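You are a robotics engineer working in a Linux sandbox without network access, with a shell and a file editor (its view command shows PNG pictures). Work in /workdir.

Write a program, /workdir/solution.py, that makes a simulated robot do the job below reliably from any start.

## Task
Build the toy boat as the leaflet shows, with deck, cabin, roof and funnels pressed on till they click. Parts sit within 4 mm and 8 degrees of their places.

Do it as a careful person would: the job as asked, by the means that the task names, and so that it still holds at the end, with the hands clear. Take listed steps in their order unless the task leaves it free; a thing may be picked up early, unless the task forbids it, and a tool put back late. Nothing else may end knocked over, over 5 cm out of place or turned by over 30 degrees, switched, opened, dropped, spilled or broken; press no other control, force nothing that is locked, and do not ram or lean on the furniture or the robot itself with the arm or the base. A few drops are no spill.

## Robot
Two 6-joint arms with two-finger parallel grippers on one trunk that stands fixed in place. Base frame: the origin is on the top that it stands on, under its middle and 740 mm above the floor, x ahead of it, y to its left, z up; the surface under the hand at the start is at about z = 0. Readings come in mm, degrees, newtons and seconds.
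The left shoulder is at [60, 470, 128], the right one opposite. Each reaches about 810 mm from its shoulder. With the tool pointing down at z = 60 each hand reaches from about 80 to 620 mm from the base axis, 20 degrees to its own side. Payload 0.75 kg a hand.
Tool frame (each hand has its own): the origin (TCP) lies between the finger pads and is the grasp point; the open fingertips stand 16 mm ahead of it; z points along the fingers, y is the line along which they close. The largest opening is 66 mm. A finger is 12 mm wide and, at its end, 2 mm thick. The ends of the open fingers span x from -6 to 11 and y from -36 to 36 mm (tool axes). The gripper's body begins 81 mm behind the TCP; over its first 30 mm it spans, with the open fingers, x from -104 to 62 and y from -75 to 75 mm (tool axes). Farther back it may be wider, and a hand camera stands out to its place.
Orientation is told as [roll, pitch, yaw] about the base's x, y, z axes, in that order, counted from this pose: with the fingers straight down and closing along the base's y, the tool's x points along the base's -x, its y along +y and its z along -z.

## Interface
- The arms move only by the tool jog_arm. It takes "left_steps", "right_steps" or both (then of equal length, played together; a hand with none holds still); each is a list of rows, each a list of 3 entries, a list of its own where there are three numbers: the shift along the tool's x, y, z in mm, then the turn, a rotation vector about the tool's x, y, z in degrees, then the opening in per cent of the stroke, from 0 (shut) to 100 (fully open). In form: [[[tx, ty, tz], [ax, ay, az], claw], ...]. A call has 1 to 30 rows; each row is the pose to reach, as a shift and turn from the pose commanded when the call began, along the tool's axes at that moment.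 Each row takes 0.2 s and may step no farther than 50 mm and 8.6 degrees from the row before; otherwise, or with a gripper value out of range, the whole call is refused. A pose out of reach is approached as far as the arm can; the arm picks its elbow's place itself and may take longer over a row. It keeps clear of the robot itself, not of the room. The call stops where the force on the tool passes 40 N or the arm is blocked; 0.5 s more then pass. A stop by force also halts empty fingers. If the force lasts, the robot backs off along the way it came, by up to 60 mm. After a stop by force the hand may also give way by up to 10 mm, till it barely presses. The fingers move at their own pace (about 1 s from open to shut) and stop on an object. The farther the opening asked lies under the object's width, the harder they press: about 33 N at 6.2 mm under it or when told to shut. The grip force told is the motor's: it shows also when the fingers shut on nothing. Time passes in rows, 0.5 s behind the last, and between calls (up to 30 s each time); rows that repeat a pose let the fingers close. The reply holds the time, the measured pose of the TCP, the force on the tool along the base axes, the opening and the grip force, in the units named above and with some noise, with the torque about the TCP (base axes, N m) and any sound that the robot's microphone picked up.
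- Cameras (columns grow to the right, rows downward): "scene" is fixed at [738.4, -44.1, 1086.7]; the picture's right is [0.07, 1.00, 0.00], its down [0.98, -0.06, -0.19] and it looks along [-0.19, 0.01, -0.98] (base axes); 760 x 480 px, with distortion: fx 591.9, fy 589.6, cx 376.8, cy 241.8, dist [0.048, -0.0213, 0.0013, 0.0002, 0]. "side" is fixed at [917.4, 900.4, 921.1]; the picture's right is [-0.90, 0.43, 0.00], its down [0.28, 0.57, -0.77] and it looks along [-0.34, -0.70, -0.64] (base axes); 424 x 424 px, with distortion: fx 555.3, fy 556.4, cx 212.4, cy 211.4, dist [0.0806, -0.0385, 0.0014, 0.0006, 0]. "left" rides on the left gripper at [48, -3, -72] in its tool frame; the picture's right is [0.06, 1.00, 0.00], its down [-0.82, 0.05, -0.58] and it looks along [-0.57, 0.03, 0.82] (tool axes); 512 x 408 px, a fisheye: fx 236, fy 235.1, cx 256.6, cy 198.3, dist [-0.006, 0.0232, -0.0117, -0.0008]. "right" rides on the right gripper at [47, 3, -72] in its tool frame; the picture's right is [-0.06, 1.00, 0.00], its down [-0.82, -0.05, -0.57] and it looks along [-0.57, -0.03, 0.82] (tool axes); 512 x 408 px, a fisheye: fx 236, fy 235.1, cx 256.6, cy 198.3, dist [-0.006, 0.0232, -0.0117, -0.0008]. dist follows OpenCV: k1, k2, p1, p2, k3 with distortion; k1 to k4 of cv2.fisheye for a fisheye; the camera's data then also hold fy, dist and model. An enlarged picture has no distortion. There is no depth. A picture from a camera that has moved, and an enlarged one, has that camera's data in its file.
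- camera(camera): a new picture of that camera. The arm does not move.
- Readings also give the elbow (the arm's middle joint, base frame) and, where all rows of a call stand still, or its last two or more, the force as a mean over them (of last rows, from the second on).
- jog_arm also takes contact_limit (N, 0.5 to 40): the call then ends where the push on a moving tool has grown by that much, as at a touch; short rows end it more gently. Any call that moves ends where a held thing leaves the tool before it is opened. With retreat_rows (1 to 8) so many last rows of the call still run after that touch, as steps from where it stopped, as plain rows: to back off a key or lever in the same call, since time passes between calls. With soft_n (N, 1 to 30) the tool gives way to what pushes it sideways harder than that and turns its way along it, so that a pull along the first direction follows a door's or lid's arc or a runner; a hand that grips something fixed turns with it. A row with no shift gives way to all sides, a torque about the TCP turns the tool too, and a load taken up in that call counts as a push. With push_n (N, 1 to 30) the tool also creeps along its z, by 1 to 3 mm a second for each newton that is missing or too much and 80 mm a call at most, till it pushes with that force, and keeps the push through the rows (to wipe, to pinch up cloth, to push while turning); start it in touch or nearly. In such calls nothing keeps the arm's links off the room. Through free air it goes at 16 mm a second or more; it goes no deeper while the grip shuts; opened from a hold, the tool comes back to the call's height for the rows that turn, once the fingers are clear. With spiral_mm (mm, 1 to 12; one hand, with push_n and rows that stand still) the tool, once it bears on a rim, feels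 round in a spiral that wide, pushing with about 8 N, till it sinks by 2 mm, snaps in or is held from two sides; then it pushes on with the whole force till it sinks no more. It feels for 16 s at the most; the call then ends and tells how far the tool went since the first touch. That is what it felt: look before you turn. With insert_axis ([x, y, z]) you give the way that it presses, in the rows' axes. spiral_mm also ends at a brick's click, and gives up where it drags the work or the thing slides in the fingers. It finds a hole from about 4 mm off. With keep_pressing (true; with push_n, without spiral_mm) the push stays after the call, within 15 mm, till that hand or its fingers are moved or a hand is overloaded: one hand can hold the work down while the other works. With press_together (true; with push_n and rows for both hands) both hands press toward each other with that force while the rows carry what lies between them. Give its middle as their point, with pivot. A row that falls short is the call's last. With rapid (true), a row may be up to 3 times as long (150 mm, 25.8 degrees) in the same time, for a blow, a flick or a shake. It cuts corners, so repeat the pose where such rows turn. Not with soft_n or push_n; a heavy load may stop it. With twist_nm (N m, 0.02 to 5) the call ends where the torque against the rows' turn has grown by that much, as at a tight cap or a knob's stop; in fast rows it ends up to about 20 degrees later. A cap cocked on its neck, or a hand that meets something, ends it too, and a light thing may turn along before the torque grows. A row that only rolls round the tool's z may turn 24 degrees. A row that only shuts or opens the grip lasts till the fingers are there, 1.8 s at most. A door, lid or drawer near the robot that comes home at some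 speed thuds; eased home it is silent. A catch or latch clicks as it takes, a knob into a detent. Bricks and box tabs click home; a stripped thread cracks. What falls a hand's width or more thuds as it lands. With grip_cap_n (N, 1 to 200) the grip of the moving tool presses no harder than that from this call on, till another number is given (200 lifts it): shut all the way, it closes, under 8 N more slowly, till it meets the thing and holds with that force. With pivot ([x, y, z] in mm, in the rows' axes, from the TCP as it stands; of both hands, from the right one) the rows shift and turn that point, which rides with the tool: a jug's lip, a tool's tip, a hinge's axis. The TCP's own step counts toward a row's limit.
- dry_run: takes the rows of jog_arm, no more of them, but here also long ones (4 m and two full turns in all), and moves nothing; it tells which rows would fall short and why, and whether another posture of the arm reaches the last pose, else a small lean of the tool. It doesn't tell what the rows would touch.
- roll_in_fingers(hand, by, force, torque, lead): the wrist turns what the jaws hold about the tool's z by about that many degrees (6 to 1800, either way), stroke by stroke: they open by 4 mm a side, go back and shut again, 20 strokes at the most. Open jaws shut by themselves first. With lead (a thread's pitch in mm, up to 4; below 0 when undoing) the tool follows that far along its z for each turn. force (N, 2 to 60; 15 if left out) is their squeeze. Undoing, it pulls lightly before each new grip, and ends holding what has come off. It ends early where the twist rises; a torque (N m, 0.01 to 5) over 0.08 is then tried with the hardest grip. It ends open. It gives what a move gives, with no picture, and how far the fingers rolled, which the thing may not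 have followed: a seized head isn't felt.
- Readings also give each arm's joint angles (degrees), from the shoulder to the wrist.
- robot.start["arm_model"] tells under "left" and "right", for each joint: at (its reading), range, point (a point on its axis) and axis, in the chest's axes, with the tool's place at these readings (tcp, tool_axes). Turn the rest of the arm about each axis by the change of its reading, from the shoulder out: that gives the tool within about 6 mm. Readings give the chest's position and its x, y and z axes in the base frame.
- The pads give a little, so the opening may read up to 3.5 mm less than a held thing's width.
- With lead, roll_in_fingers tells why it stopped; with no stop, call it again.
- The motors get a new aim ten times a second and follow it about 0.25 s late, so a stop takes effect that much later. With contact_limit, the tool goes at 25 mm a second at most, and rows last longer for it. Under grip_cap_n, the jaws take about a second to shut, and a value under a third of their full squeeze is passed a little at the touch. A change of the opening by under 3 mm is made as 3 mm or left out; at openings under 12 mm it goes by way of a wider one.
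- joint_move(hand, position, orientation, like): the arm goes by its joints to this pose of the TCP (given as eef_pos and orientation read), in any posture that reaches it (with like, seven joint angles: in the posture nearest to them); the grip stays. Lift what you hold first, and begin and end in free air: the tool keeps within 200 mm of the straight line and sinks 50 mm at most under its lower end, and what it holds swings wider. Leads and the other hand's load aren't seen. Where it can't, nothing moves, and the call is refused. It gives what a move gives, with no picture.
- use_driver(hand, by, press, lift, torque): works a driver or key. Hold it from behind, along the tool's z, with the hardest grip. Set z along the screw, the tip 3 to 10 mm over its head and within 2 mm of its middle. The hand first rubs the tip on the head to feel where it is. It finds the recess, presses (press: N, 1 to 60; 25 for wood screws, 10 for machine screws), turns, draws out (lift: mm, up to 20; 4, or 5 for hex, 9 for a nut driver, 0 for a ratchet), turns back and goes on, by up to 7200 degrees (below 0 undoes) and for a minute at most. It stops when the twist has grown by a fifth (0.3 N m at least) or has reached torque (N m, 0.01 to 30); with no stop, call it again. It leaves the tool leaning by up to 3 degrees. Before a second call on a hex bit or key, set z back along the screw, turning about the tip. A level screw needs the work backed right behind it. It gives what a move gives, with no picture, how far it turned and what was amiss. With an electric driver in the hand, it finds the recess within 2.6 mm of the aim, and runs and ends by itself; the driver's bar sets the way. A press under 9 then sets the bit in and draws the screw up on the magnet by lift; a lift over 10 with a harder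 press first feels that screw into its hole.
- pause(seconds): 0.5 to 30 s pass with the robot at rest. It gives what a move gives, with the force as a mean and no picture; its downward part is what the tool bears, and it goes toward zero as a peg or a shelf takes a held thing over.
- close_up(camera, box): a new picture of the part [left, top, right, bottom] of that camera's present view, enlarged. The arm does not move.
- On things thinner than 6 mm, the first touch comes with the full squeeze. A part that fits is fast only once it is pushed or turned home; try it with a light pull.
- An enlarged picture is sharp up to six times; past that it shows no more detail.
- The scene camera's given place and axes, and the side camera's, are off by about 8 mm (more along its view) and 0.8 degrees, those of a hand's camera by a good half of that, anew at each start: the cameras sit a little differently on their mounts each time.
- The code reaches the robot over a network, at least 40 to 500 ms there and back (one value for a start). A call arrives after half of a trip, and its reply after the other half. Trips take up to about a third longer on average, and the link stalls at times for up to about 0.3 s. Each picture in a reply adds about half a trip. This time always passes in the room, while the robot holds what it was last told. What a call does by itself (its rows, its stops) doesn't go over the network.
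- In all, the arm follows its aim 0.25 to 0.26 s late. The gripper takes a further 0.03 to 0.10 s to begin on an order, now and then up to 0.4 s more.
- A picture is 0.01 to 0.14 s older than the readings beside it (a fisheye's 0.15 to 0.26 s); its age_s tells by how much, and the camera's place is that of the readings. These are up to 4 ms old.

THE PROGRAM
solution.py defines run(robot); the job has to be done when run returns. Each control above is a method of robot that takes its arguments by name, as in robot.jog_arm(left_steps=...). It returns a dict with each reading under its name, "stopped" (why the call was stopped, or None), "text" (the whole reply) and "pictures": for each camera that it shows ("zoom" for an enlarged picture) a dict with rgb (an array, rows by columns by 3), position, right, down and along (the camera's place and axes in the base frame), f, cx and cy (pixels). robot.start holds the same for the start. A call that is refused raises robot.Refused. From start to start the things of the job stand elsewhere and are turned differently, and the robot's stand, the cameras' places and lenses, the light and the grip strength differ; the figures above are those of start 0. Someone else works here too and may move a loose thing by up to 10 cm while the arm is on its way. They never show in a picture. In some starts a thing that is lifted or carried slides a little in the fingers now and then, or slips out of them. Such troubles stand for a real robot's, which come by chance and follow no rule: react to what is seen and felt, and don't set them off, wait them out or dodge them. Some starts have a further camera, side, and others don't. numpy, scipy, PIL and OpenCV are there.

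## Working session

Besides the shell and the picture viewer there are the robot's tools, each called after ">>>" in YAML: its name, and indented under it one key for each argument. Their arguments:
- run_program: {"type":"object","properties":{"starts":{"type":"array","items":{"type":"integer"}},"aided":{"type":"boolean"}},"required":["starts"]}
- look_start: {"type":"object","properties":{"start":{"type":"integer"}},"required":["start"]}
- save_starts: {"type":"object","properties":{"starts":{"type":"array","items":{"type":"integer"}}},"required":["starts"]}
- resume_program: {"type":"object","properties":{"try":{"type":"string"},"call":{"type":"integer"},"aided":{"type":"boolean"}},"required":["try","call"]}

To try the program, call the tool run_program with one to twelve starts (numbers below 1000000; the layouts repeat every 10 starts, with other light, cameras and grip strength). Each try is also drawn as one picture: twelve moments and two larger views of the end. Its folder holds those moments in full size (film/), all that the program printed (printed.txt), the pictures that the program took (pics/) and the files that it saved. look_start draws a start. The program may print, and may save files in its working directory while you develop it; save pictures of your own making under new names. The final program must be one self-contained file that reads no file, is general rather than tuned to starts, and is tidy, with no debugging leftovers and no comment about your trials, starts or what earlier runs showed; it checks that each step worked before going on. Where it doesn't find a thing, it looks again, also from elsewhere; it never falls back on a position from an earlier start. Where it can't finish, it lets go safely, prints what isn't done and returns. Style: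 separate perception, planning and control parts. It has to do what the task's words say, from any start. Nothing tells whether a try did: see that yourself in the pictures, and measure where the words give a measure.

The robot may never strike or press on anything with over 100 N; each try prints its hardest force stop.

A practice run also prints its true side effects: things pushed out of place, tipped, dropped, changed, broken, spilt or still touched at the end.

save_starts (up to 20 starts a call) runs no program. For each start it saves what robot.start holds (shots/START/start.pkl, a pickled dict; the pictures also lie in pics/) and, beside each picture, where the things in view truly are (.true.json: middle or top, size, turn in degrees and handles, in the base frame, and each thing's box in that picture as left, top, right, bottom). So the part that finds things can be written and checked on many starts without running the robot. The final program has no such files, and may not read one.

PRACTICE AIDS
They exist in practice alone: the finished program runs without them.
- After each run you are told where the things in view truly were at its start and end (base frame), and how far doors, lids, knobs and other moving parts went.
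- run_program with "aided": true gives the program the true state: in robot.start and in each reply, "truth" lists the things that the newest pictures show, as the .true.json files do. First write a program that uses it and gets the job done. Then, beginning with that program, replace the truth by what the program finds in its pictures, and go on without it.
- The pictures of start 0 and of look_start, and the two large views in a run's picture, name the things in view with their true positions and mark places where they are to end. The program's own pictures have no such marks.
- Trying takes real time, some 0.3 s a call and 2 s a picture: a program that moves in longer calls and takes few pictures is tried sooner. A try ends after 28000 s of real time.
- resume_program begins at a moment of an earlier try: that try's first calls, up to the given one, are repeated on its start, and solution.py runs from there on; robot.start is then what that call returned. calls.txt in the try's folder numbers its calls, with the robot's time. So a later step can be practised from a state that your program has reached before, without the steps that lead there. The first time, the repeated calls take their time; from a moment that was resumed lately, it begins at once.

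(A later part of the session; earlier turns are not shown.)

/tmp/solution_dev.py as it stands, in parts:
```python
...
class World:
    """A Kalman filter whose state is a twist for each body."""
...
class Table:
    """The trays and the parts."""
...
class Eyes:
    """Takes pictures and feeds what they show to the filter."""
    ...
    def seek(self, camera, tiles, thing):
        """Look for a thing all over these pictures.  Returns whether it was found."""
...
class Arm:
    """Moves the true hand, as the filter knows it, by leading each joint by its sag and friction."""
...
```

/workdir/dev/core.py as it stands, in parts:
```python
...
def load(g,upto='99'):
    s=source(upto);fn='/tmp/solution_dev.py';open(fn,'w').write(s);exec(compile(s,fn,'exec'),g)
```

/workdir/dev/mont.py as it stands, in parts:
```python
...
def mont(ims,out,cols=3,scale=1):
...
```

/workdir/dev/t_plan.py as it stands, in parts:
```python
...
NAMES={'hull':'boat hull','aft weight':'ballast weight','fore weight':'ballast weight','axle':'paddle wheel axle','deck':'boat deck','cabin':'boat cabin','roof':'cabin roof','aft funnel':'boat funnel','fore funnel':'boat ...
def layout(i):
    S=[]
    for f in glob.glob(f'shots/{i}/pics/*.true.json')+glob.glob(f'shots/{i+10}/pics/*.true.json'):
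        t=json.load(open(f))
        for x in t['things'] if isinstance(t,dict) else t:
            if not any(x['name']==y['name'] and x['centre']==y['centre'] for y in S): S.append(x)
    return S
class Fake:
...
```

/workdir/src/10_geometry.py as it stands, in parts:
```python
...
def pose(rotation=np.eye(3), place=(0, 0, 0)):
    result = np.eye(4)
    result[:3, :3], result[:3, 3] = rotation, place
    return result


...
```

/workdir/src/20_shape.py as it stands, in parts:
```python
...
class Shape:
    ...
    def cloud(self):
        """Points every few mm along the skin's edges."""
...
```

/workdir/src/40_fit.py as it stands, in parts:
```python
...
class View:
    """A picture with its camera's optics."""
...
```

```bash
cd /workdir && cat src/60_plan.py src/70_arm.py src/80_build.py
```

```text
# ======================================================================================
# Planning: room for the hand and the arm, grasps and routes
# ======================================================================================

PINCH = np.array([2.7, 0, 10.5])
TIP_AHEAD = 16.0
SPAN_LIMIT = 592.0
BEAM_BEND = 11.3 * DEG
TILTS = np.array([-30, -20, -10, 0, 10, 15, 20, 25, 30, 35, 40, 45]) * DEG


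def tool_pose(place, heading, tilt):
    """The hand with its pinch at a place; a positive tilt points the fingers along the heading."""
    return pose(turn(UP * heading) @ turn(-EY * tilt) @ FINGERS_DOWN, place) @ shift(*-PINCH)


def raised(frame, height):
    return shift(0, 0, height) @ frame


def hand_solids(opening):
    """Boxes in the tool's frame: back z, front z, and x and y limits at the back and the front."""
    h = opening / 2
    return np.array([[-40, TIP_AHEAD, -23, 19, h, h + 26, -2.2, 7.7, h, h + 2],
                     [-40, TIP_AHEAD, -23, 19, -h - 26, -h, -2.2, 7.7, -h - 2, -h],
                     [-60, -40, -30, 25, h, h + 32, -23, 19, h, h + 26],
                     [-60, -40, -30, 25, -h - 32, -h, -23, 19, -h - 26, -h],
                     [-80, -60] + [-30, 26, -h - 32, h + 32] * 2,
                     [-100, -79] + [-32, 32, -76, 76] * 2,
                     [-100, -62] + [30, 64, -15, 15] * 2,
                     [-145, -81] + [-112, -30, -25, 25] * 2,
                     [-215, -95] + [-35, 35, -40, 40] * 2], float)


def solid_corners(solids):
    return np.array([(s[2 + 4 * end + i], s[4 + 4 * end + j], s[end]) for s in solids
                     for end in (0, 1) for i in (0, 1) for j in (0, 1)])


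def solid_gaps(solids, points):
    """How near the points come to each solid."""
    x, y, z = points.T
    back, front = solids[:, :1], solids[:, 1:2]
    share = np.clip((z - back) / (front - back), 0, 1)
    x0, x1, y0, y1 = (solids[:, k:k + 1] + share * (solids[:, k + 4:k + 5] - solids[:, k:k + 1]) for k in range(2, 6))
    squares = sum(np.maximum(np.maximum(low - v, v - high), 0) ** 2 for v, low, high in ((x, x0, x1), (y, y0, y1), (z, back, front)))
    return np.sqrt(squares.min(1, initial=1e4))


def leaflet_gap(points):
    """How far points are from the wedge between the shoulders that is left to the leaflet."""
    x, y, z = np.moveaxis(points, -1, 0)
    outside = np.maximum([145 - x, np.abs(y - 113) - 259, z - 268], 0)
    return np.maximum(np.linalg.norm(outside, axis=0), (x - 318) * 0.882 + z * 0.47)


def swing_of(linkage, tool):
    """The bearing of the wrist from the shoulder, and the hand's heading counted from it."""
    out = tool[:3, 3] - linkage.lengths[2] * tool[:3, 2] - linkage.shoulder
    bearing = np.arctan2(out[1], out[0])
    return bearing, wrapped(np.arctan2(-tool[0, 1], tool[1, 1]) - bearing)


def arm_margin(linkage, tool):
    """The least of what is left of the arm's reach and of its links' room over the leaflet."""
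    upper, fore, hand = linkage.lengths
    wrist = tool[:3, 3] - hand * tool[:3, 2]
    out = wrist - linkage.shoulder
    span, level = np.linalg.norm(out), unit(out * (1, 1, 0))
    if not 280 < span < SPAN_LIMIT:
        return min(SPAN_LIMIT - span, span - 280)
    rise = np.arcsin(out[2] / span) + np.arccos((upper ** 2 + span ** 2 - fore ** 2) / (2 * upper * span))
    elbow = linkage.shoulder + upper * (np.cos(rise) * level + np.sin(rise) * UP)
    beam = np.cos(rise + BEAM_BEND) * level + np.sin(rise + BEAM_BEND) * UP
    return min(SPAN_LIMIT - span, 3 * (leaflet_gap(linkage.shoulder + np.arange(100, 300, 8)[:, None] * beam).min() - 23),
               leaflet_gap(np.linspace(elbow, wrist, 8)).min() - 45)


class Clutter:
    """The parts that stand about, as points."""

    def __init__(self, placed):
        self.points = np.vstack([np.zeros((0, 3))] + [carry(frame, part.shape.cloud()) for part, frame in placed])

    def near(self, place, radius):
        nearby = Clutter([])
        nearby.points = self.points[np.linalg.norm(self.points[:, :2] - place[:2], axis=1) < radius]
        return nearby

    def gaps(self, tool, solids):
        """How near each solid comes to the parts or the leaflet, and, but for the fingers, the trays."""
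        corners = carry(tool, solid_corners(solids)).reshape(len(solids), 8, 3)
        gaps = np.minimum(solid_gaps(solids, carry(inverse(tool), self.points)), leaflet_gap(corners).min(1))
        gaps[2:] = np.minimum(gaps[2:], corners[2:, :, 2].min(1) - 18)
        return gaps


class Stance:
    """A way for the hand to be at a part: its pose in the part's frame, its opening and its merit."""

    def __init__(self, grasp, opening, merit):
        self.grasp, self.opening, self.merit = grasp, opening, merit


def grasp_pose(pinch, heading, tilt, floor):
    """The hand at a pinch, drawn back as far as keeps the fingertips off the floor."""
    grasp = tool_pose(pinch, heading, tilt)
    lowest = carry(grasp, [(-2.2, 0, TIP_AHEAD), (7.7, 0, TIP_AHEAD)])[:, 2].min()
    return grasp @ shift(0, 0, -max(0, floor + 0.3 - lowest) / np.cos(tilt))


def stance_at(arm, frame, grasp, width, clutter, lift):
    """How well an arm can come down on a part at `frame` with that grasp; None if it cannot."""
    tool = frame @ grasp
    swing = abs(swing_of(arm.linkage, tool)[1])
    reach = min(arm_margin(arm.linkage, raised(tool, height)) for height in (0, lift))
    if swing > 150 * DEG or reach < 0:
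        return None
    for spare in (14, 10, 6):
        opening = min(width + spare, STROKE)
        solids = hand_solids(opening)
        gaps = np.min([clutter.gaps(raised(tool, height), solids) for height in (0, 15, 35)], axis=0)
        fingers, body = gaps[:2].min(), gaps[2:].min()
        if body < 4:
            return None
        if fingers > min(spare / 2 - 1, 3):
            merit = min(reach, 30) / 3 + min(body, 16) + 2 * min(fingers, 6) + spare / 2 - swing / (25 * DEG)
            return Stance(grasp, opening, merit)
    return None


class Leg:
    """One arm's move of a part: its stances at both ends, and how the part ends turned on its goal."""

    def __init__(self, arm, take, put, merit):
        self.arm, self.take, self.put, self.merit = arm, take, put, merit
        self.turn = put.grasp @ inverse(take.grasp)


def plan_leg(arms, part, start, goal, others, others_later=None, any_turn=False):
    """The best way to take a part at `start` and put it at `goal`, or None.

    `others` lists the other parts with their poses.
    """
    ends = [Clutter(placed + [(part, frame)]).near(frame[:3, 3], 210)
            for placed, frame in ((others, start), (others_later or others, goal))]
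    floor, step = part.shape.cloud()[:, 2].min(), 2 * np.pi / len(part.headings)
    turns = part.headings if any_turn and len(part.headings) > 2 else part.turns()
    best = None
    for arm in arms:
        for pinch in part.pinches:
            for tilt in TILTS:
                grasps = [grasp_pose(pinch, heading, tilt, floor) for heading in part.headings]
                puts = [stance_at(arm, goal, grasp, part.width, ends[1], part.depth + 20) for grasp in grasps]
                takes = [stance_at(arm, start, grasp, part.width, ends[0], 45) for grasp in grasps] if any(puts) else []
                for k, take in enumerate(takes):
                    for angle in turns if take else []:
                        put = puts[(k + round(angle / step)) % len(puts)]
                        merit = put and take.merit + put.merit - abs(tilt - 8 * DEG) / (3 * DEG)
                        if put and (best is None or merit > best.merit):
                            best = Leg(arm, take, put, merit)
    return best


def glide(linkage, start, goal, share):
    """A pose part of the way between two, turning the way that the wrist's limits allow."""
    change = sum(swing_of(linkage, goal)) - sum(swing_of(linkage, start))
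    rest = turn_vector(start[:3, :3].T @ turn(-UP * change) @ goal[:3, :3])
    return pose(turn(UP * change * share) @ start[:3, :3] @ turn(rest * share),
                start[:3, 3] + share * (goal[:3, 3] - start[:3, 3]))


def plan_route(linkage, start, goal, solids, clutter):
    """Poses a row apart: up, across as low as there is room, and down."""
    def line(first, second, pace):
        count = int(np.linalg.norm(second[:3, 3] - first[:3, 3]) / pace) + 1
        return [raised(first, (second[2, 3] - first[2, 3]) * (k + 1) / count) for k in range(count)]

    turning = abs(sum(swing_of(linkage, goal)) - sum(swing_of(linkage, start))) + abs(lean_of(goal) - lean_of(start))
    count = int(max(np.linalg.norm(goal[:3, 3] - start[:3, 3]) / 25, turning / (7 * DEG))) + 2
    best, least = None, np.inf
    for height in min(start[2, 3], goal[2, 3]) + np.array([0, 20, 40, 60, 85, 110, 140]):
        first, last = (raised(end, max(0, height - end[2, 3])) for end in (start, goal))
        for inward in (0, 30, 60, 100):
            if height + inward / 2 > least:
                break
            across = [glide(linkage, first, last, k / count) for k in range(count + 1)]
            for k, row in enumerate(across):
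                row[:2, 3] += inward * np.sin(np.pi * k / count) * unit(linkage.shoulder[:2] - row[:2, 3])
            cost = height + inward / 2 + 30 * sum(max(0, -arm_margin(linkage, row)) for row in across)
            for row in across if cost < least else []:
                cost += 30 * max(0, 16 - clutter.near(row[:3, 3], 200).gaps(row, solids).min())
            if cost < least:
                best, least = line(start, first, 20) + across[1:] + line(last, goal, 20), cost
    return best


# ======================================================================================
# Control: one arm with soft, sticky joints
# ======================================================================================

STROKE = 66.0
SAG = np.array([0, -1.3, -0.5, 0, 0, 0]) * DEG
SLIDING = np.array([0.13, 1.05, 0.42, 0.1, 0.2, 0.15]) * DEG
STICKING = np.array([0.2, 1.35, 0.55, 0.3, 0.42, 0.3]) * DEG
STIFFNESS = np.array([230, 200, 230, 40, 105, 8]) * 1000.0
CREEP_TIME = 27.0
HAND_PLAY = spread(0.35, 0.12)


def read_pose(reply, side):
    rotation = Rotation.from_euler("xyz", reply[side + "_orientation"], degrees=True).as_matrix()
    return pose(rotation @ FINGERS_DOWN, reply[side + "_eef_pos"])


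class Arm:
    """Moves the true hand, as the filter knows it, by leading each joint by its sag and friction."""

    def __init__(self, robot, side, world):
        start = robot.start
        self.robot, self.side, self.world = robot, side, world
        chest = pose(np.array(start["chest axes"], float).T, start["chest position"])
        self.linkage = Linkage(side + " arm", start["arm_model"][side], chest)
        world.put(self.linkage, None, np.eye(4), np.diag(np.array([0.7, 0.7, 1, 1.3, 1.6, 2.5]) * DEG) ** 2)
        self.hand = world.put(Body(side + " hand"), self.linkage, np.eye(4), HAND_PLAY)
        self.clicks, self.camera, self.held = 0, None, None
        self.take(start)
        self.command, self.opening, self.sag = self.linkage.reading, STROKE, SAG.copy()

    def take(self, reply):
        self.angles = reply[self.side + "_joint angles"]
        self.linkage.take(read_pose(reply, self.side), np.radians(self.angles)[Linkage.TURNING])
        self.width, self.force = reply[self.side + "_grip_width"], np.array(reply[self.side + "_wrist_force"], float)
        self.stopped = reply["stopped"]
        self.clicks += "click" in reply["text"]

    def engage(self):
        """Command a pose outright, so that the command is known from here on."""
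        self.command = self.linkage.moved(self.sag)
        angles = Rotation.from_matrix(self.command[:3, :3] @ FINGERS_DOWN).as_euler("xyz", degrees=True)
        self.take(self.robot.joint_move(hand=self.side, position=self.command[:3, 3].tolist(),
                                        orientation=angles.tolist(), like=self.angles))

    def send(self, commands, opening=None):
        """Play commanded poses as rows.  Returns False if the call was stopped."""
        self.opening = self.opening if opening is None else float(np.clip(opening, 0, STROKE))
        rows, last = [], self.command
        for command in commands:
            step = twist_between(last, command)
            count = int(max(np.linalg.norm(step[:3]) / 48, np.linalg.norm(step[3:]) / (8.3 * DEG))) + 1
            rows += [twisted(last, step * (k + 1) / count) for k in range(count)]
            last = command
        before = self.linkage.joints
        for batch in np.array_split(rows, len(rows) // 22 + 1):
            steps = [twist_between(self.command, row) for row in batch]
            steps = [[s[:3].tolist(), np.degrees(s[3:]).tolist(), 100 * self.opening / STROKE] for s in steps]
            self.take(self.robot.jog_arm(**{self.side + "_steps": steps}))
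            self.command = self.linkage.reading if self.stopped else batch[-1]
            if self.stopped:
                break
        travel = np.linalg.norm(self.linkage.joints - before)
        self.world.fade(self.hand, np.exp(-travel / (25 * DEG)), HAND_PLAY)
        return not self.stopped

    def grip(self, opening):
        """Open or shut the fingers, with the arm at ease."""
        return self.send([self.command], opening)

    def lead(self):
        """How far each joint's command lies ahead of the joint."""
        linkage = self.linkage
        aim = linkage.forward(linkage.joints)[0] @ inverse(linkage.reading) @ self.command
        return linkage.solve(aim, linkage.joints) - linkage.joints

    def change_for(self, target, change=np.zeros(6)):
        """The change of the joints that brings the true hand to the target."""
        linkage = self.linkage
        aim = linkage.forward(linkage.joints)[0] @ inverse(linkage.reading) @ target @ inverse(self.hand.local)
        return linkage.solve(aim, linkage.joints + linkage.offsets + change) - linkage.joints - linkage.offsets

    def lead_for(self, force):
        """The lead with which the pinch pushes on something with a force told in the base frame."""
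        force = force @ self.hand.pose[:3, :3]
        return self.linkage.slope.T @ np.r_[force, np.cross(PINCH, force)] / STIFFNESS

    def follow(self, targets, opening=None, push=0.0):
        """Move the true hand through poses a row apart; at the last, push down with so many newtons."""
        changes = [np.zeros(6)]
        for target in targets:
            changes.append(self.change_for(target, changes[-1]))
        ways = np.tanh(np.diff(changes, axis=0) / (0.05 * DEG))
        leads = [self.sag + SLIDING * way for way in (ways[0], *ways, ways[-1])]
        leads[-1] = leads[-1] + self.lead_for(-UP * push)
        before = self.linkage.joints
        done = self.send([self.linkage.moved(change + lead) for change, lead in zip(changes + changes[-1:], leads)], opening)
        if done and not push:
            sliding = (np.abs(self.linkage.joints - before) > 0.7 * DEG) & (np.abs(ways[-1]) > 0.9)
            surprise = np.clip(self.lead() - leads[-1], -0.6 * STICKING, 0.6 * STICKING)
            self.sag += np.array([0.1, 0.4, 0.4, 0.2, 0.2, 0.1]) * sliding * surprise
        return done

    def go(self, target, pace=25.0, **options):
        """Move the true hand along a straight line, `pace` mm a row."""
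        start = self.hand.pose
        step = twist_between(start, target)
        count = int(max(np.linalg.norm(step[:3]) / pace, np.linalg.norm(step[3:]) / (6 * DEG))) + 1
        return self.follow([twisted(start, step * (k + 1) / count) for k in range(count)], **options)

    def press(self, force, rows=4):
        """Push straight down where the hand is, rising to that force over the rows."""
        down = np.linalg.solve(self.linkage.slope, np.r_[-UP @ self.hand.pose[:3, :3], 0, 0, 0])
        lead = self.sag + SLIDING * np.tanh(down / (0.05 * DEG))
        return self.send([self.linkage.moved(lead + self.lead_for(-UP * force * min(1, (k + 1) / rows)))
                          for k in range(rows + 2)])

    def ease(self):
        """Stop pushing."""
        return self.send([self.linkage.moved(self.sag)])

    def trim(self, tip, target, tolerance, tries=8):
        """Bring a frame that rides on the hand to a target, within tolerances along its axes.

        A joint that breaks free jumps by about a millimetre, so the last of the way is crept.
        """
        for _ in range(tries):
            miss = twist_between(self.hand.pose @ tip, target) / tolerance
            if np.abs(miss).max() <= 1:
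                return True
            slope = twist_map(inverse(tip)) @ self.linkage.slope / tolerance[:, None]
            leads, seconds = creep_plan(slope, miss)
            if seconds < 14:
                self.send([self.linkage.moved(self.sag + leads)] * int(np.clip(5 * seconds - 5, 1, 21)))
            else:
                change = sparse_change(slope, miss)
                lead = np.sign(change) * np.maximum(np.abs(change) + SLIDING, 1.05 * STICKING)
                self.send([self.linkage.moved(self.sag + lead)] * 2)
        return False


def creep_plan(slope, miss):
    """The leads, within the joints' friction, that soonest make up the miss, and how long that takes."""
    rates = 0.75 * STICKING / CREEP_TIME
    for seconds in (1.5, 2.2, 3.3, 5, 7, 10, 13, 20):
        shares = lsq_linear(np.vstack([slope * rates * seconds, 0.1 * np.eye(6)]), np.r_[miss, np.zeros(6)], (-1, 1)).x
        if np.abs(slope @ (shares * rates * seconds) - miss).max() < 0.7:
            break
    return shares * rates * CREEP_TIME, seconds


def sparse_change(slope, miss):
    """The joint change that leaves the least miss, when each joint that jumps has its price."""
    best, least = np.zeros(6), np.inf
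    for chosen in range(1, 64):
        moving = [k for k in range(6) if chosen >> k & 1]
        part = slope[:, moving]
        change = np.linalg.solve(part.T @ part + np.eye(len(moving)) / (2 * DEG) ** 2, part.T @ miss)
        scatter = np.linalg.norm(part * (STICKING - SLIDING)[moving], axis=0)
        cost = np.sum((part @ change - miss) ** 2) + np.sum(scatter ** 2) / 4
        if cost < least:
            best, least = np.zeros(6), cost
            best[moving] = change
    return best


# ======================================================================================
# Control: taking parts and putting them on
# ======================================================================================

BERTH = upright((400, -30, 0), 125 * DEG)
LOOSE = np.r_[1, 1, 1.2, np.array([2, 2, 2]) * DEG]


class Trouble(Exception):
    """A step did not work out."""


class Builder:
    def __init__(self, robot):
        self.robot, self.world, self.parts = robot, World(), make_kit()
        self.hull = self.parts[0]
        self.hull.seated = True
        self.arms = [Arm(robot, side, self.world) for side in ("right", "left")]
        self.eyes = Eyes(robot, self.world, self.arms, self.parts)

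    def boat(self):
        return [part for part in self.parts if part.seated]

    def standing(self, apart):
        """The parts that are not carried along with `apart`, with their poses."""
        return [(part, part.pose) for part in self.parts if part.slot and not (apart and part.rides_on(apart))]

    # ---- moving about ----

    def travel(self, arm, goal, opening=None):
        solids = hand_solids(max(arm.width, opening or 0))
        if arm.held:
            corners = carry(arm.held.local, arm.held.shape.cloud())
            (x0, y0, z0), (x1, y1, z1) = corners.min(0), corners.max(0)
            solids = np.vstack([solids, [z0, z1] + [x0, x1, y0, y1] * 2])
        route = plan_route(arm.linkage, arm.hand.pose, goal, solids, Clutter(self.standing(arm.held)))
        if not arm.follow(route, opening):
            raise Trouble("the arm was stopped on its way: " + arm.stopped)

    def park(self, arm):
        side = np.sign(arm.linkage.shoulder[1])
        goal = tool_pose((350, 550 * side, 190), 15 * DEG * side, 0)
        if np.linalg.norm(arm.hand.pose[:3, 3] - goal[:3, 3]) > 30:
            self.travel(arm, goal)

    def make_way_for(self, arm):
        for other in self.arms:
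            if other is not arm:
                self.park(other)

    def start_up(self):
        for arm in self.arms:
            arm.engage()
            self.park(arm)
            for opening in (50, 20):
                arm.grip(opening)
                self.eyes.find_fingers(arm)

    # ---- looking ----

    def look_at(self, arm, part):
        camera = arm.camera
        view = self.eyes.shoot(camera, self.eyes.surround(part, camera, part.shape.cloud()[::7]))
        if not self.eyes.measure(camera, view, part, self.boat() if part is self.hull else None):
            raise Trouble(f"the {part.name} is not where it was")

    def look_at_seat(self, arm, part):
        camera, cloud = arm.camera, part.shape.cloud()[::7]
        self.world.loosen(part, spread(0.3, 0.6))
        seat = carry(inverse(part.support.seat) @ part.seat, cloud)
        view = self.eyes.shoot(camera, np.vstack([self.eyes.surround(part, camera, cloud),
                                                  self.eyes.surround(part.support, camera, seat, 14)]))
        if not self.eyes.measure(camera, view, part):
            raise Trouble(f"the {part.name} is not in the hand")
        found = self.eyes.measure(camera, view, self.hull, self.boat())
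        if part.support is not self.hull:
            self.eyes.measure(camera, view, part.support)
        return found

    # ---- taking and putting ----

    def take(self, part, leg, lift=40):
        arm, grasp = leg.arm, leg.take.grasp
        self.make_way_for(arm)
        self.travel(arm, raised(part.pose @ grasp, 45), leg.take.opening)
        self.look_at(arm, part)
        arm.go(raised(part.pose @ grasp, 20), 10)
        self.look_at(arm, part)
        arm.go(raised(part.pose @ grasp, 1.5), 4)
        arm.trim(inverse(grasp), part.pose, LOOSE)
        arm.ease()
        miss = twist_between(part.pose @ grasp, arm.hand.pose)
        arm.grip(0)
        if not -5 < arm.width - part.width < 2.5:
            raise Trouble(f"the fingers did not get the {part.name}")
        arm.held = self.world.put(part, arm.hand, inverse(twisted(grasp, miss * (1, 0, 1, 0, 1, 0))), spread(1, 1.5))
        arm.go(raised(arm.hand.pose, lift), 8)

    def let_go(self, arm, opening, lift=40):
        part = arm.held
        arm.ease()
        self.world.attach(part, None)
        arm.held = None
        arm.grip(opening)
        arm.go(raised(arm.hand.pose, lift), 8)

    def set_down(self, part, leg, goal):
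        arm, goal = leg.arm, goal @ leg.turn
        self.travel(arm, raised(goal, 6) @ inverse(part.local))
        self.world.loosen(part, spread(0.3, 0.6))
        self.look_at(arm, part)
        arm.go(raised(goal, -1) @ inverse(part.local), 2, push=2)
        self.let_go(arm, leg.put.opening)
        self.world.put(part, None, upright(np.r_[part.pose[:2, 3], goal[2, 3]], heading_of(part.pose)),
                       spread((2, 2, 0.3), (0.3, 0.3, 2)))
        self.look_at(arm, part)

    def move(self, part, goal, arms=None):
        leg = plan_leg(arms or self.arms, part, part.pose, goal, self.standing(part))
        self.take(part, leg, 3 if part is self.hull else 25)
        self.set_down(part, leg, goal)

    def seat(self, part, leg):
        arm = leg.arm
        part.seat = part.seat @ leg.turn

        def hand_at(height):
            return raised(part.target(), height) @ inverse(part.local)

        def miss():
            return twist_between(part.target(), part.pose)

        self.travel(arm, hand_at(part.depth + 22))
        self.look_at_seat(arm, part)
        for attempt in range(5):
            arm.go(hand_at(part.depth + 4), 4)
            self.look_at_seat(arm, part)
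            arm.trim(part.local, raised(part.target(), part.depth + 3), np.r_[0.3, 0.3, 2, np.array([1, 1, 0.6]) * DEG])
            self.note("hover", part, miss())
            self.look_at_seat(arm, part)
            self.note("seen", part, miss())
            arm.go(hand_at(0), 1.5, push=3)
            self.note("down", part, miss(), arm)
            if miss()[2] < max(part.depth - 2.5, 3.5):
                break
        else:
            raise Trouble(f"the {part.name} does not go in")
        for force in (8, 16, 24, 32) if part.clicks else (4,):
            arm.press(force)
            self.note("press %d" % force, part, miss(), arm)
        self.look_at_seat(arm, part)
        self.note("seen", part, miss())
        self.let_go(arm, leg.put.opening, 25)
        self.world.put(part, part.support, inverse(part.support.seat) @ part.seat, spread(1, 1.5))
        self.look_at_seat(arm, part)
        self.note("after", part, miss())
        part.seated = True

    def note(self, *what):
        pass
```

```bash
cd /workdir && for f in core.py mk.py harness.py f1.py s1.py t_plan.py t_survey.py draw.py mont.py t_relay.py; do echo "#### $f"; cat dev/$f; done; ls runs | tail -30
```

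```text
#### core.py
import re,json,os,glob,pickle,sys
W='/workdir/'
def params():
    t=open(W+'src/30_models.tpl').read()
    P={k:float(v) for k,v in re.findall(r'<(\w+)=(-?[\d.]+)>',t)}
    if os.path.exists(W+'src/params.json'): P.update({k:v for k,v in json.load(open(W+'src/params.json')).items() if k in P})
    return P
def models_src(P=None,nd=None):
    P=P or params()
    fmt=(lambda k,v:repr(float(v))) if nd is None else (lambda k,v:'%g'%round(v,3 if '_s' in k and abs(v)<1.01 and k[-2:] in('sx','sy') else nd))
    return re.sub(r'<(\w+)(=-?[\d.]+)?>',lambda m:fmt(m.group(1),P[m.group(1)]),open(W+'src/30_models.tpl').read())
def source(upto='99',nd=None):
    out=''
    for f in sorted(glob.glob(W+'src/[0-9]*')):
        if os.path.basename(f)[:2]>upto: continue
        out+=models_src(nd=nd) if f.endswith('.tpl') else open(f).read()
    return out
def load(g,upto='99'):
    s=source(upto);fn='/tmp/solution_dev.py';open(fn,'w').write(s);exec(compile(s,fn,'exec'),g)
#### mk.py
import sys;sys.path.insert(0,'/workdir/dev')
import core
s=core.source()
for f in sys.argv[1:]: s+='\n\n'+open('/workdir/dev/'+f+'.py').read()
open('/workdir/solution.py','w').write(s)
compile(s,'solution.py','exec')
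#### harness.py
# ---------------- development only ----------------
import pickle,io,sys,time,os,json
sys.path.insert(0,'/workdir/dev')
from draw import overlay
np.set_printoptions(suppress=True,precision=1,linewidth=200)
NAMES={'hull':'boat hull','aft weight':'ballast weight','fore weight':'ballast weight','axle':'paddle wheel axle','deck':'boat deck','cabin':'boat cabin','roof':'cabin roof','aft funnel':'boat funnel','fore funnel':'boat funnel','orange buoy':'orange lifebuoy','white buoy':'white lifebuoy','captain':'toy captain','mast':'boat mast'}
def truth_pose(t):
    c=np.array(t['centre'],float);c[2]=t['foot_top_z'][0] if 'axle' not in t['name'] else c[2]
    return upright(c,t['yaw']*DEG)
class Spy:
    def __init__(s,robot,n=0): s.r=robot;s.start=robot.start;s.Refused=robot.Refused;s.n=n;s.truth=[];s.t=0;s.seen=set()
    def __getattr__(s,name):
        def call(**k):
            r=getattr(s.r,name)(**k);s.n+=1;s.t=r.get('time_s',s.t)
            if 'truth' in r and r.get('pictures'): T=r['truth'];s.truth=T['things'] if isinstance(T,dict) else T
            extra={k:v for k,v in r.items() if k in('sound','sounds','heard')}
            tail=' | '.join(l for l in r['text'].split('\n') if l.strip() and not l.startswith(('left_','right_','chest','time_s','right joints allow','left joints allow','stops so far'))) if not r.get('pictures') else ''
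            if r['stopped'] or extra or tail: print('   !',s.n,name,r['stopped'],extra,tail[:200])
            return r
        return call
SPY=None
class P(pickle.Pickler):
    def persistent_id(s,o):
        if o is SPY: return 'robot'
        if isinstance(o,type) and globals().get(o.__name__) is o and o.__module__==__name__: return o.__name__
class U(pickle.Unpickler):
    def persistent_load(s,n): return SPY if n=='robot' else globals()[n]
def checkpoint(B,tag):
    P(open('cp_%s.pkl'%tag.replace(' ','_'),'wb')).dump((SPY.n,B));print('== checkpoint',tag,'call',SPY.n,'t',SPY.t,'real %.0f'%(time.time()-T0))
def restore(path):
    SPY.n,B=U(open(path,'rb')).load();return B
T0=time.time()
_sight=Eyes.sight
def sight(self,camera,view,body,group=None,**k):
    e=self.world.relative(body,camera)[0];t=time.process_time();s=_sight(self,camera,view,body,group,**k);d=twist_between(e,s.frame)
    print('     see %d %s %s%s m%.2f c%.2f s%.2f'%(SPY.n,camera.name,body.name,'+' if group and len(group)>1 else '',s.match,s.colour,s.share),d[:3],d[3:]/DEG,'%.1fs'%(time.process_time()-t))
    view.marks=getattr(view,'marks',[])+[s]
    cv2.imwrite('fit_%04d.jpg'%SPY.n,overlay(view,view.marks,1.25,'%d %s'%(SPY.n,body.name)))
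    return s
Eyes.sight=sight
def note(self,what,part,miss,arm=None):
    print('  ',SPY.n,what,part.name,miss[:3],miss[3:]/DEG,*(('F',arm.force,'w',arm.width) if arm else ()))
Builder.note=note
_trim=Arm.trim
def trim(self,tip,target,tol,**k):
    n,t=SPY.n,SPY.t;a=twist_between(self.hand.pose@tip,target);r=_trim(self,tip,target,tol,**k);m=twist_between(self.hand.pose@tip,target)
    print('     trim',r,SPY.n-n,'calls %.0fs'%(SPY.t-t),a[:3],'->',m[:3],m[3:]/DEG,'sag',(self.sag/DEG).round(2).tolist());return r
Arm.trim=trim
def begin(robot):
    global SPY;SPY=Spy(robot);return SPY
def cheat(B):
    SPY.camera(camera='scene');S=list(SPY.truth)
    for p in B.parts:
        t=next(t for t in S if t['name']==NAMES[p.name]);S.remove(t);B.world.put(p,None,truth_pose(t),spread((2,2,.4),(.3,.3,2)))
def truth_rel(B):
    SPY.camera(camera='scene');S=SPY.truth;h=[t for t in S if t['name']=='boat hull']
    H=truth_pose(h[0]) if h else B.hull.pose
    print('   truth hull',H[:3,3],heading_of(H)/DEG,'est',B.hull.pose[:3,3],'%.1f'%(heading_of(B.hull.pose)/DEG))
    for t in S:
        c=carry(inverse(H),t['centre'])
        if abs(c[0])<120 and abs(c[1])<60 and 'yaw' in t and 'hull' not in t['name']: print('      ',t['name'],c,t['foot_top_z'],round(t['yaw']-heading_of(H)/DEG),t['tilt'])
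def show_leg(leg,start,goal):
    a,b=start@leg.take.grasp,goal@leg.put.grasp;h=lambda t:np.arctan2(-t[0,1],t[1,1])/DEG
    print('   leg %s t%d h%d>%d m%.0f/%.0f open %d/%d'%(leg.arm.side[0],np.arctan2(leg.take.grasp[:3,2]@np.cross(leg.take.grasp[:3,1],UP),-leg.take.grasp[2,2])/DEG,h(a),h(b),leg.take.merit,leg.put.merit,leg.take.opening,leg.put.opening))
#### f1.py
def run(robot):
    B=Builder(begin(robot));B.start_up();cheat(B);checkpoint(B,'up')
    B.move(B.hull,BERTH,B.arms[:1]);truth_rel(B);checkpoint(B,'hull')
    for p in B.parts[1:9]+B.parts[11:]:
        leg=plan_leg(B.arms,p,p.pose,p.target(),B.standing(p));show_leg(leg,p.pose,p.target())
        B.take(p,leg);checkpoint(B,p.name+' held');B.seat(p,leg);B.park(leg.arm);truth_rel(B);checkpoint(B,p.name)
#### s1.py
def run(robot):
    B=Builder(begin(robot));out={}
    B.start_up()
    def grab(tag,cam,pts):
        box=cam.box_round(pts) if pts is not None else None
        r=SPY.close_up(camera=cam.name,box=box) if box else SPY.camera(camera=cam.name)
        p=dict(next(iter(r['pictures'].values())));p['rgb']=np.asarray(p['rgb']);out[tag]=(p,cam.pose.copy(),SPY.truth)
    rect=lambda x0,x1,y0,y1:[(x,y,z) for x in(x0,x1) for y in(y0,y1) for z in (0,40)]
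    for cam in B.eyes.fixed:
        grab(cam.name,cam,None)
        grab(cam.name+'R',cam,rect(320,690,-490,40));grab(cam.name+'L',cam,rect(320,690,-190,340))
    cam=B.eyes.fixed[0]
    for k,(y0,y1) in enumerate(((-490,-170),(-240,80),(30,350))):
        for j,(x0,x1) in enumerate(((320,540),(470,690))): grab('tile%d%d'%(k,j),cam,rect(x0,x1,y0,y1))
    for a,s in zip(B.arms,(-1,1)):
        B.travel(a,tool_pose((400,s*190,150),0,10*DEG),20);grab(a.side,a.camera,None);B.park(a)
    pickle.dump(out,open('survey.pkl','wb'))
#### t_plan.py
from fit1 import *
import glob
core.load(globals(),'75')
NAMES={'hull':'boat hull','aft weight':'ballast weight','fore weight':'ballast weight','axle':'paddle wheel axle','deck':'boat deck','cabin':'boat cabin','roof':'cabin roof','aft funnel':'boat funnel','fore funnel':'boat funnel','orange buoy':'orange lifebuoy','white buoy':'white lifebuoy','captain':'toy captain','mast':'boat mast'}
def layout(i):
    S=[]
    for f in glob.glob(f'shots/{i}/pics/*.true.json')+glob.glob(f'shots/{i+10}/pics/*.true.json'):
        t=json.load(open(f))
        for x in t['things'] if isinstance(t,dict) else t:
            if not any(x['name']==y['name'] and x['centre']==y['centre'] for y in S): S.append(x)
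    return S
class Fake:
    def __init__(s,i): s.start=pickle.load(open(f'shots/{i}/start.pkl','rb'))
def setup(i):
    r=Fake(i);W=World();arms=[Arm(r,s,W) for s in('right','left')];kit=make_kit();S=layout(i)
    for p in kit:
        t=next(t for t in S if t['name']==NAMES[p.name]);S.remove(t);p.local=truth_pose(t)
    return arms,kit
def describe(leg,start,goal):
    if not leg: return 'NONE'
    a,b=start@leg.take.grasp,goal@leg.put.grasp;h=lambda t:np.arctan2(-t[0,1],t[1,1])/DEG
    return '%s t%d h%d>%d m%.0f/%.0f'%(leg.arm.side[0],np.arctan2(leg.take.grasp[:3,2]@np.cross(leg.take.grasp[:3,1],UP),-leg.take.grasp[2,2])/DEG,h(a),h(b),leg.take.merit,leg.put.merit)
if __name__=='__main__':
  for i in map(int,sys.argv[2:]):
    x,y,h=eval(sys.argv[1]);arms,kit=setup(i);t0=time.time();out=[]
    for p in kit:
        goal=upright((x,y,0),h*DEG)@p.seat
        if 'buoy' in p.name: p.local=upright((400,-190,0),0)
        leg=plan_leg(arms,p,p.local,goal,[(q,q.local) for q in kit if q is not p]);out.append(p.name[:6]+':'+describe(leg,p.local,goal));p.local=goal
    print(i,' | '.join(out),'%.1fs'%(time.time()-t0))
#### t_survey.py
from t_plan import *
np.set_printoptions(suppress=True,precision=1,linewidth=250)
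for i in map(int,sys.argv[1].split(',')):
  d=pickle.load(open(f'runs/017_start{i}/survey.pkl','rb'));T=layout(i%10)+[t for k in d for t in d[k][2]]
  for ci,cn in enumerate(sys.argv[2].split(',')):
    if cn not in d: continue
    r=Fake(i);W=World();arms=[Arm(r,s,W) for s in('right','left')];tb=Table();E=Eyes(r,W,arms,tb);cam=next(c for c in E.fixed if c.name==cn);t0=time.time()
    tiles=[(View(d[cn+k][0],cam.whole.cast),np.array(a)) for k,a in (('R',(322,700,-500,5)),('L',(322,700,-155,350)))]
    order=tb.trays+sorted(tb.parts,key=lambda p:-np.prod(np.ptp(p.shape.cloud(),axis=0)[:2]))
    res=[E.seek(cam,tiles,p) for p in order];out=[]
    for p,ok in zip(order,res):
        if not ok: out.append(p.name+' MISSING');continue
        t=min((t for t in T if NAMES.get(p.name,'tray') in t['name']),key=lambda t:np.linalg.norm(np.array(t['centre'][:2])-p.pose[:2,3]))
        e=p.pose[:2,3]-t['centre'][:2];out.append('%s %d,%d%s'%(p.name[:4],*e,' %d'%(wrapped(heading_of(p.pose)-t['yaw']*DEG,p.period)/DEG) if p.period else ''))
    print(i,cn,np.round([c.whole.cast for c in (cam,arms[0].camera,arms[1].camera)],2).tolist(),'%.0fs'%(time.time()-t0),'|'.join(out),flush=True)
#### draw.py
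import cv2,numpy as np
def overlay(view,items,scale=1.5,text='',crop=None):
    im=(255*(view.rgb[...,::-1]/255.)**0.75).astype(np.uint8);im=cv2.resize(im,None,fx=scale,fy=scale,interpolation=cv2.INTER_CUBIC)
    allp=[]
    for it in items:
        if hasattr(it,'detail'):
            o,sl,w,res=it.detail;px=o.in_picture(view,it.frame)[0];good=w>0.25*np.percentile(w,80)
        elif isinstance(it,tuple):
            o,fr=it;px=o.in_picture(view,fr)[0];good=None
        else: continue
        allp.append(px)
        for k,p in enumerate(px):
            c=(255,255,0) if good is None else (0,255,0) if good[k] else (255,0,255)
            q=((p+.5)*scale-.5)*16;cv2.circle(im,(int(q[0]),int(q[1])),12,c,-1,cv2.LINE_AA,4)
    if crop and allp:
        p=np.vstack(allp)*scale;c=(p.min(0)+p.max(0))/2;h=crop//2
        im=cv2.getRectSubPix(im,(crop,crop),(float(int(c[0]))+.5,float(int(c[1]))+.5))
    cv2.putText(im,text,(5,18),0,.5,(0,255,255),1,cv2.LINE_AA);return im
#### mont.py
import cv2,numpy as np,sys
def mont(ims,out,cols=3,scale=1):
    ims=[cv2.imread(f) if isinstance(f,str) else f for f in ims]
    h=max(i.shape[0] for i in ims); w=max(i.shape[1] for i in ims)
    ims=[cv2.copyMakeBorder(i,0,h-i.shape[0],0,w-i.shape[1],0) for i in ims]
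    cols=min(cols,len(ims))
    while len(ims)%cols: ims.append(np.zeros_like(ims[0]))
    M=np.vstack([np.hstack(ims[k:k+cols]) for k in range(0,len(ims),cols)])
    if scale!=1: M=cv2.resize(M,None,fx=scale,fy=scale,interpolation=cv2.INTER_AREA if scale<1 else cv2.INTER_CUBIC)
    cv2.imwrite(out,M)
if __name__=='__main__': mont(sys.argv[3:],sys.argv[1],int(sys.argv[2]))
#### t_relay.py
from t_plan import *
i=int(sys.argv[1]);arms,kit=setup(i);Bp=upright((400,-30,0),125*DEG)
for p in kit[:9]: p.local=Bp@p.seat
b=kit[int(sys.argv[2])]
if b is kit[10]: kit[9].local=Bp@kit[9].seat
others=[(q,q.local) for q in kit if q is not b];goal=Bp@b.seat
print(b.local[:3,3],[ (x['name'],x['centre'],x['yaw']) for x in layout(i) if 'tray' in x['name']])
def tilts(arm,frame,lift):
    c=Clutter(others+[(b,frame)]).near(frame[:3,3],210)
    return [int(round(t/DEG)) for t in TILTS if any(stance_at(arm,frame,grasp_pose(b.pinches[0],h,t,0),b.width,c,lift) for h in b.headings)]
print('take L',tilts(arms[1],b.local,45),'post R',tilts(arms[0],goal,b.depth+20),'post L',tilts(arms[1],goal,b.depth+20))
for y in range(60,-181,-30):
    print(y,end=': ')
    for x in range(470,621,30):
        f=upright((x,y,0),0);l,r=tilts(arms[1],f,25),tilts(arms[0],f,25)
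        print('%d L%s R%s'%(x,l and (l[0],l[-1]),r and (r[0],r[-1])),end=' | ')
    print()
002_start5
003_start5
004_start5
005_start4
005_start7
006_start0
007_start0
008_start0
009_start0
010_start0
011_start3
012_start3
013_start3
014_start3
015_start3
016_start3
017_start0
017_start1
017_start11
017_start16
017_start2
017_start3
017_start4
017_start5
017_start6
017_start7
017_start8
017_start9
```

```bash
cd /workdir && cat > /tmp/v.py <<'E'
import pickle,cv2,numpy as np,sys
sys.path.insert(0,'dev');from mont import mont
ims=[]
for i,k in ((1,'sceneR'),(5,'sceneL'),(3,'sceneR'),(16,'sceneL')):
    d=pickle.load(open(f'runs/017_start{i}/survey.pkl','rb'));im=d[k][0]['rgb'][...,2::-1].copy();print(im.shape);ims.append(im)
mont(ims,'/tmp/m.png',2)
E
python /tmp/v.py; cat dev/fit1.py
```

```text
(479, 760, 3)
(479, 760, 3)
(479, 760, 3)
(479, 760, 3)
import sys;sys.path.insert(0,'/workdir/dev')
import core,pickle,time,json;core.load(globals(),'49')
from draw import overlay
from mont import mont
np.set_printoptions(suppress=True,linewidth=220,precision=2)
def shapes():
    return {'boat hull':hull_shape(),'boat deck':deck_shape(),'paddle wheel axle':axle_shape(),'ballast weight':ballast_shape(),'boat cabin':cabin_shape(),'cabin roof':roof_shape(),'boat funnel':funnel_shape(),'white lifebuoy':buoy_shape(WHITE),'orange lifebuoy':buoy_shape(ORANGE),'toy captain':captain_shape(),'boat mast':mast_shape()}
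def truth_pose(t):
    c=np.array(t['centre'],float);c[2]=t['foot_top_z'][0] if 'axle' not in t['name'] else c[2]
    return upright(c,t['yaw']*DEG)
def things(start):
    T=start['truth'];return T['things'] if isinstance(T,dict) else T
def rpy(o): return Rotation.from_euler('xyz',o,degrees=True).as_matrix()@FINGERS_DOWN
def handeye0(start,side): return inverse(pose(rpy(start[side+'_orientation']),start[side+'_eef_pos']))@View(start['pictures'][side]).told
def calib_fingers(view,X0,width):
    E=inverse(X0);G=twist_map(X0);doubt=G@spread([4,4,4],.5)@G.T
    return locate(view,finger_shape(width),E,doubt)
if __name__=='__main__':
    ims=[]
    for i in range(20):
        s=pickle.load(open(f'shots/{i}/start.pkl','rb'))
        for side in ('left','right'):
            v=View(s['pictures'][side]);X0=handeye0(s,side);t=time.time();r=calib_fingers(v,X0,s[side+'_grip_width'])
            X=inverse(r.frame);print(i,side,X[:3,3]-X0[:3,3],twist_between(X0,X)[3:]/DEG,'%.2f %.2f t%.2f'%(r.match,r.colour,time.time()-t))
            if i<3: ims.append(overlay(v,[r],1.5)[100:550,100:650])
    mont(ims,'v/a.png',3)
```

View /tmp/m.png

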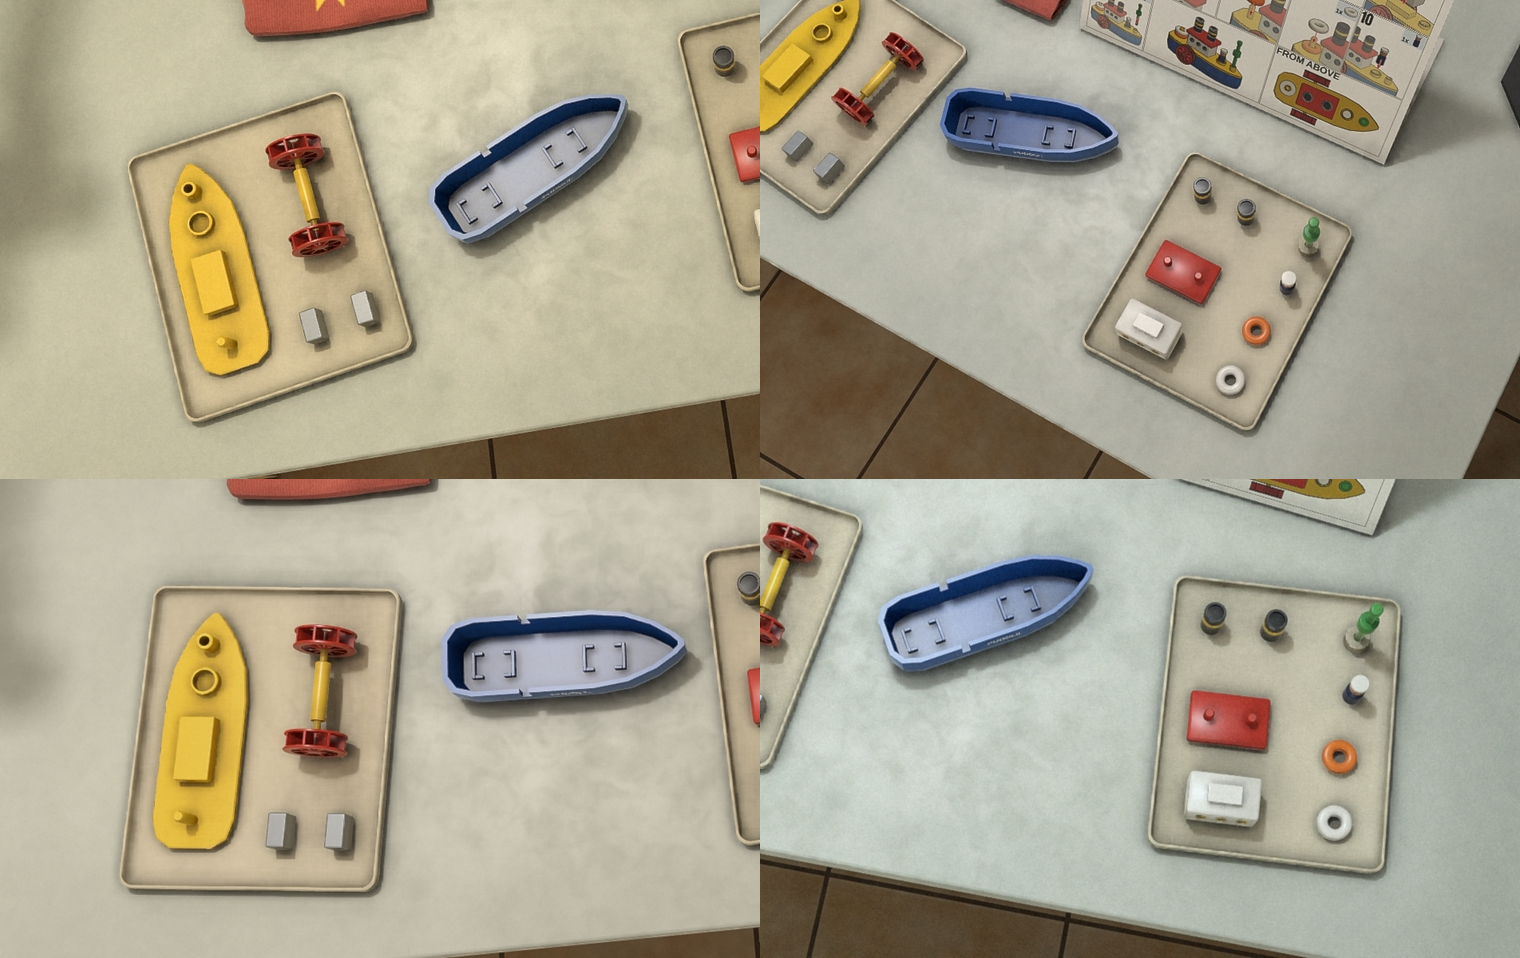

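```bash
cd /workdir && cat > dev/t_cand.py <<'E'
from t_plan import *
np.set_printoptions(suppress=True,precision=1,linewidth=250)
_loc=locate;LOG=[]
def locate(view,shape,e,d,s=None):
    t=time.process_time();r=_loc(view,shape,e,d,s);LOG.append((r,time.process_time()-t));return r
for i in map(int,sys.argv[1].split(',')):
  d=pickle.load(open(f'runs/017_start{i}/survey.pkl','rb'));T=layout(i%10)
  cn=sys.argv[2]
  r=Fake(i);W=World();arms=[Arm(r,s,W) for s in('right','left')];tb=Table();E=Eyes(r,W,arms,tb);cam=next(c for c in E.fixed if c.name==cn)
  tiles=[(View(d[cn+k][0],cam.whole.cast),np.array(a)) for k,a in (('R',(322,700,-500,5)),('L',(322,700,-155,350)))]
  order=tb.trays+sorted(tb.parts,key=lambda p:-np.prod(np.ptp(p.shape.cloud(),axis=0)[:2]))
  for p in order:
    LOG.clear();t0=time.process_time();eye=cam.pose.copy();ok=E.seek(cam,tiles,p);out=[]
    for s,dt in LOG:
        q=(eye@s.frame)[:2,3];e=min(np.linalg.norm(np.array(t['centre'][:2])-q) for t in T if NAMES.get(p.name,'tray') in t['name'])
        out.append('%s%.2f/%.2f/%.1f'%('*' if e<35 else '',s.match,s.colour,s.share))
    print(i,p.name,ok,'%.1fs(%.1f)'%(time.process_time()-t0,sum(x[1] for x in LOG)),' '.join(out))
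E
python dev/t_cand.py 1,5 scene
```

```text
1 tray True 2.1s(0.0) 
1 tray True 0.9s(0.0) 
1 hull False 5.6s(0.0) 
1 deck True 6.1s(0.0) 
1 axle True 4.3s(0.0) 
1 roof True 2.1s(0.0) 
1 cabin True 2.7s(0.0) 
1 orange buoy True 1.2s(0.0) 
1 white buoy True 1.2s(0.0) 
1 aft weight True 4.7s(0.0) 
1 fore weight True 0.7s(0.0) 
1 aft funnel True 1.7s(0.0) 
1 fore funnel True 1.0s(0.0) 
1 mast True 2.3s(0.0) 
1 captain True 1.5s(0.0) 
5 tray True 2.0s(0.0) 
5 tray True 0.7s(0.0) 
5 hull True 4.3s(0.0) 
5 deck True 5.3s(0.0) 
5 axle True 4.2s(0.0) 
5 roof True 2.3s(0.0) 
5 cabin True 2.9s(0.0) 
5 orange buoy True 1.3s(0.0) 
5 white buoy True 1.2s(0.0) 
5 aft weight True 5.1s(0.0) 
5 fore weight True 0.6s(0.0) 
5 aft funnel False 1.8s(0.0) 
5 fore funnel False 1.2s(0.0) 
5 mast True 2.3s(0.0) 
5 captain True 1.8s(0.0) 
```

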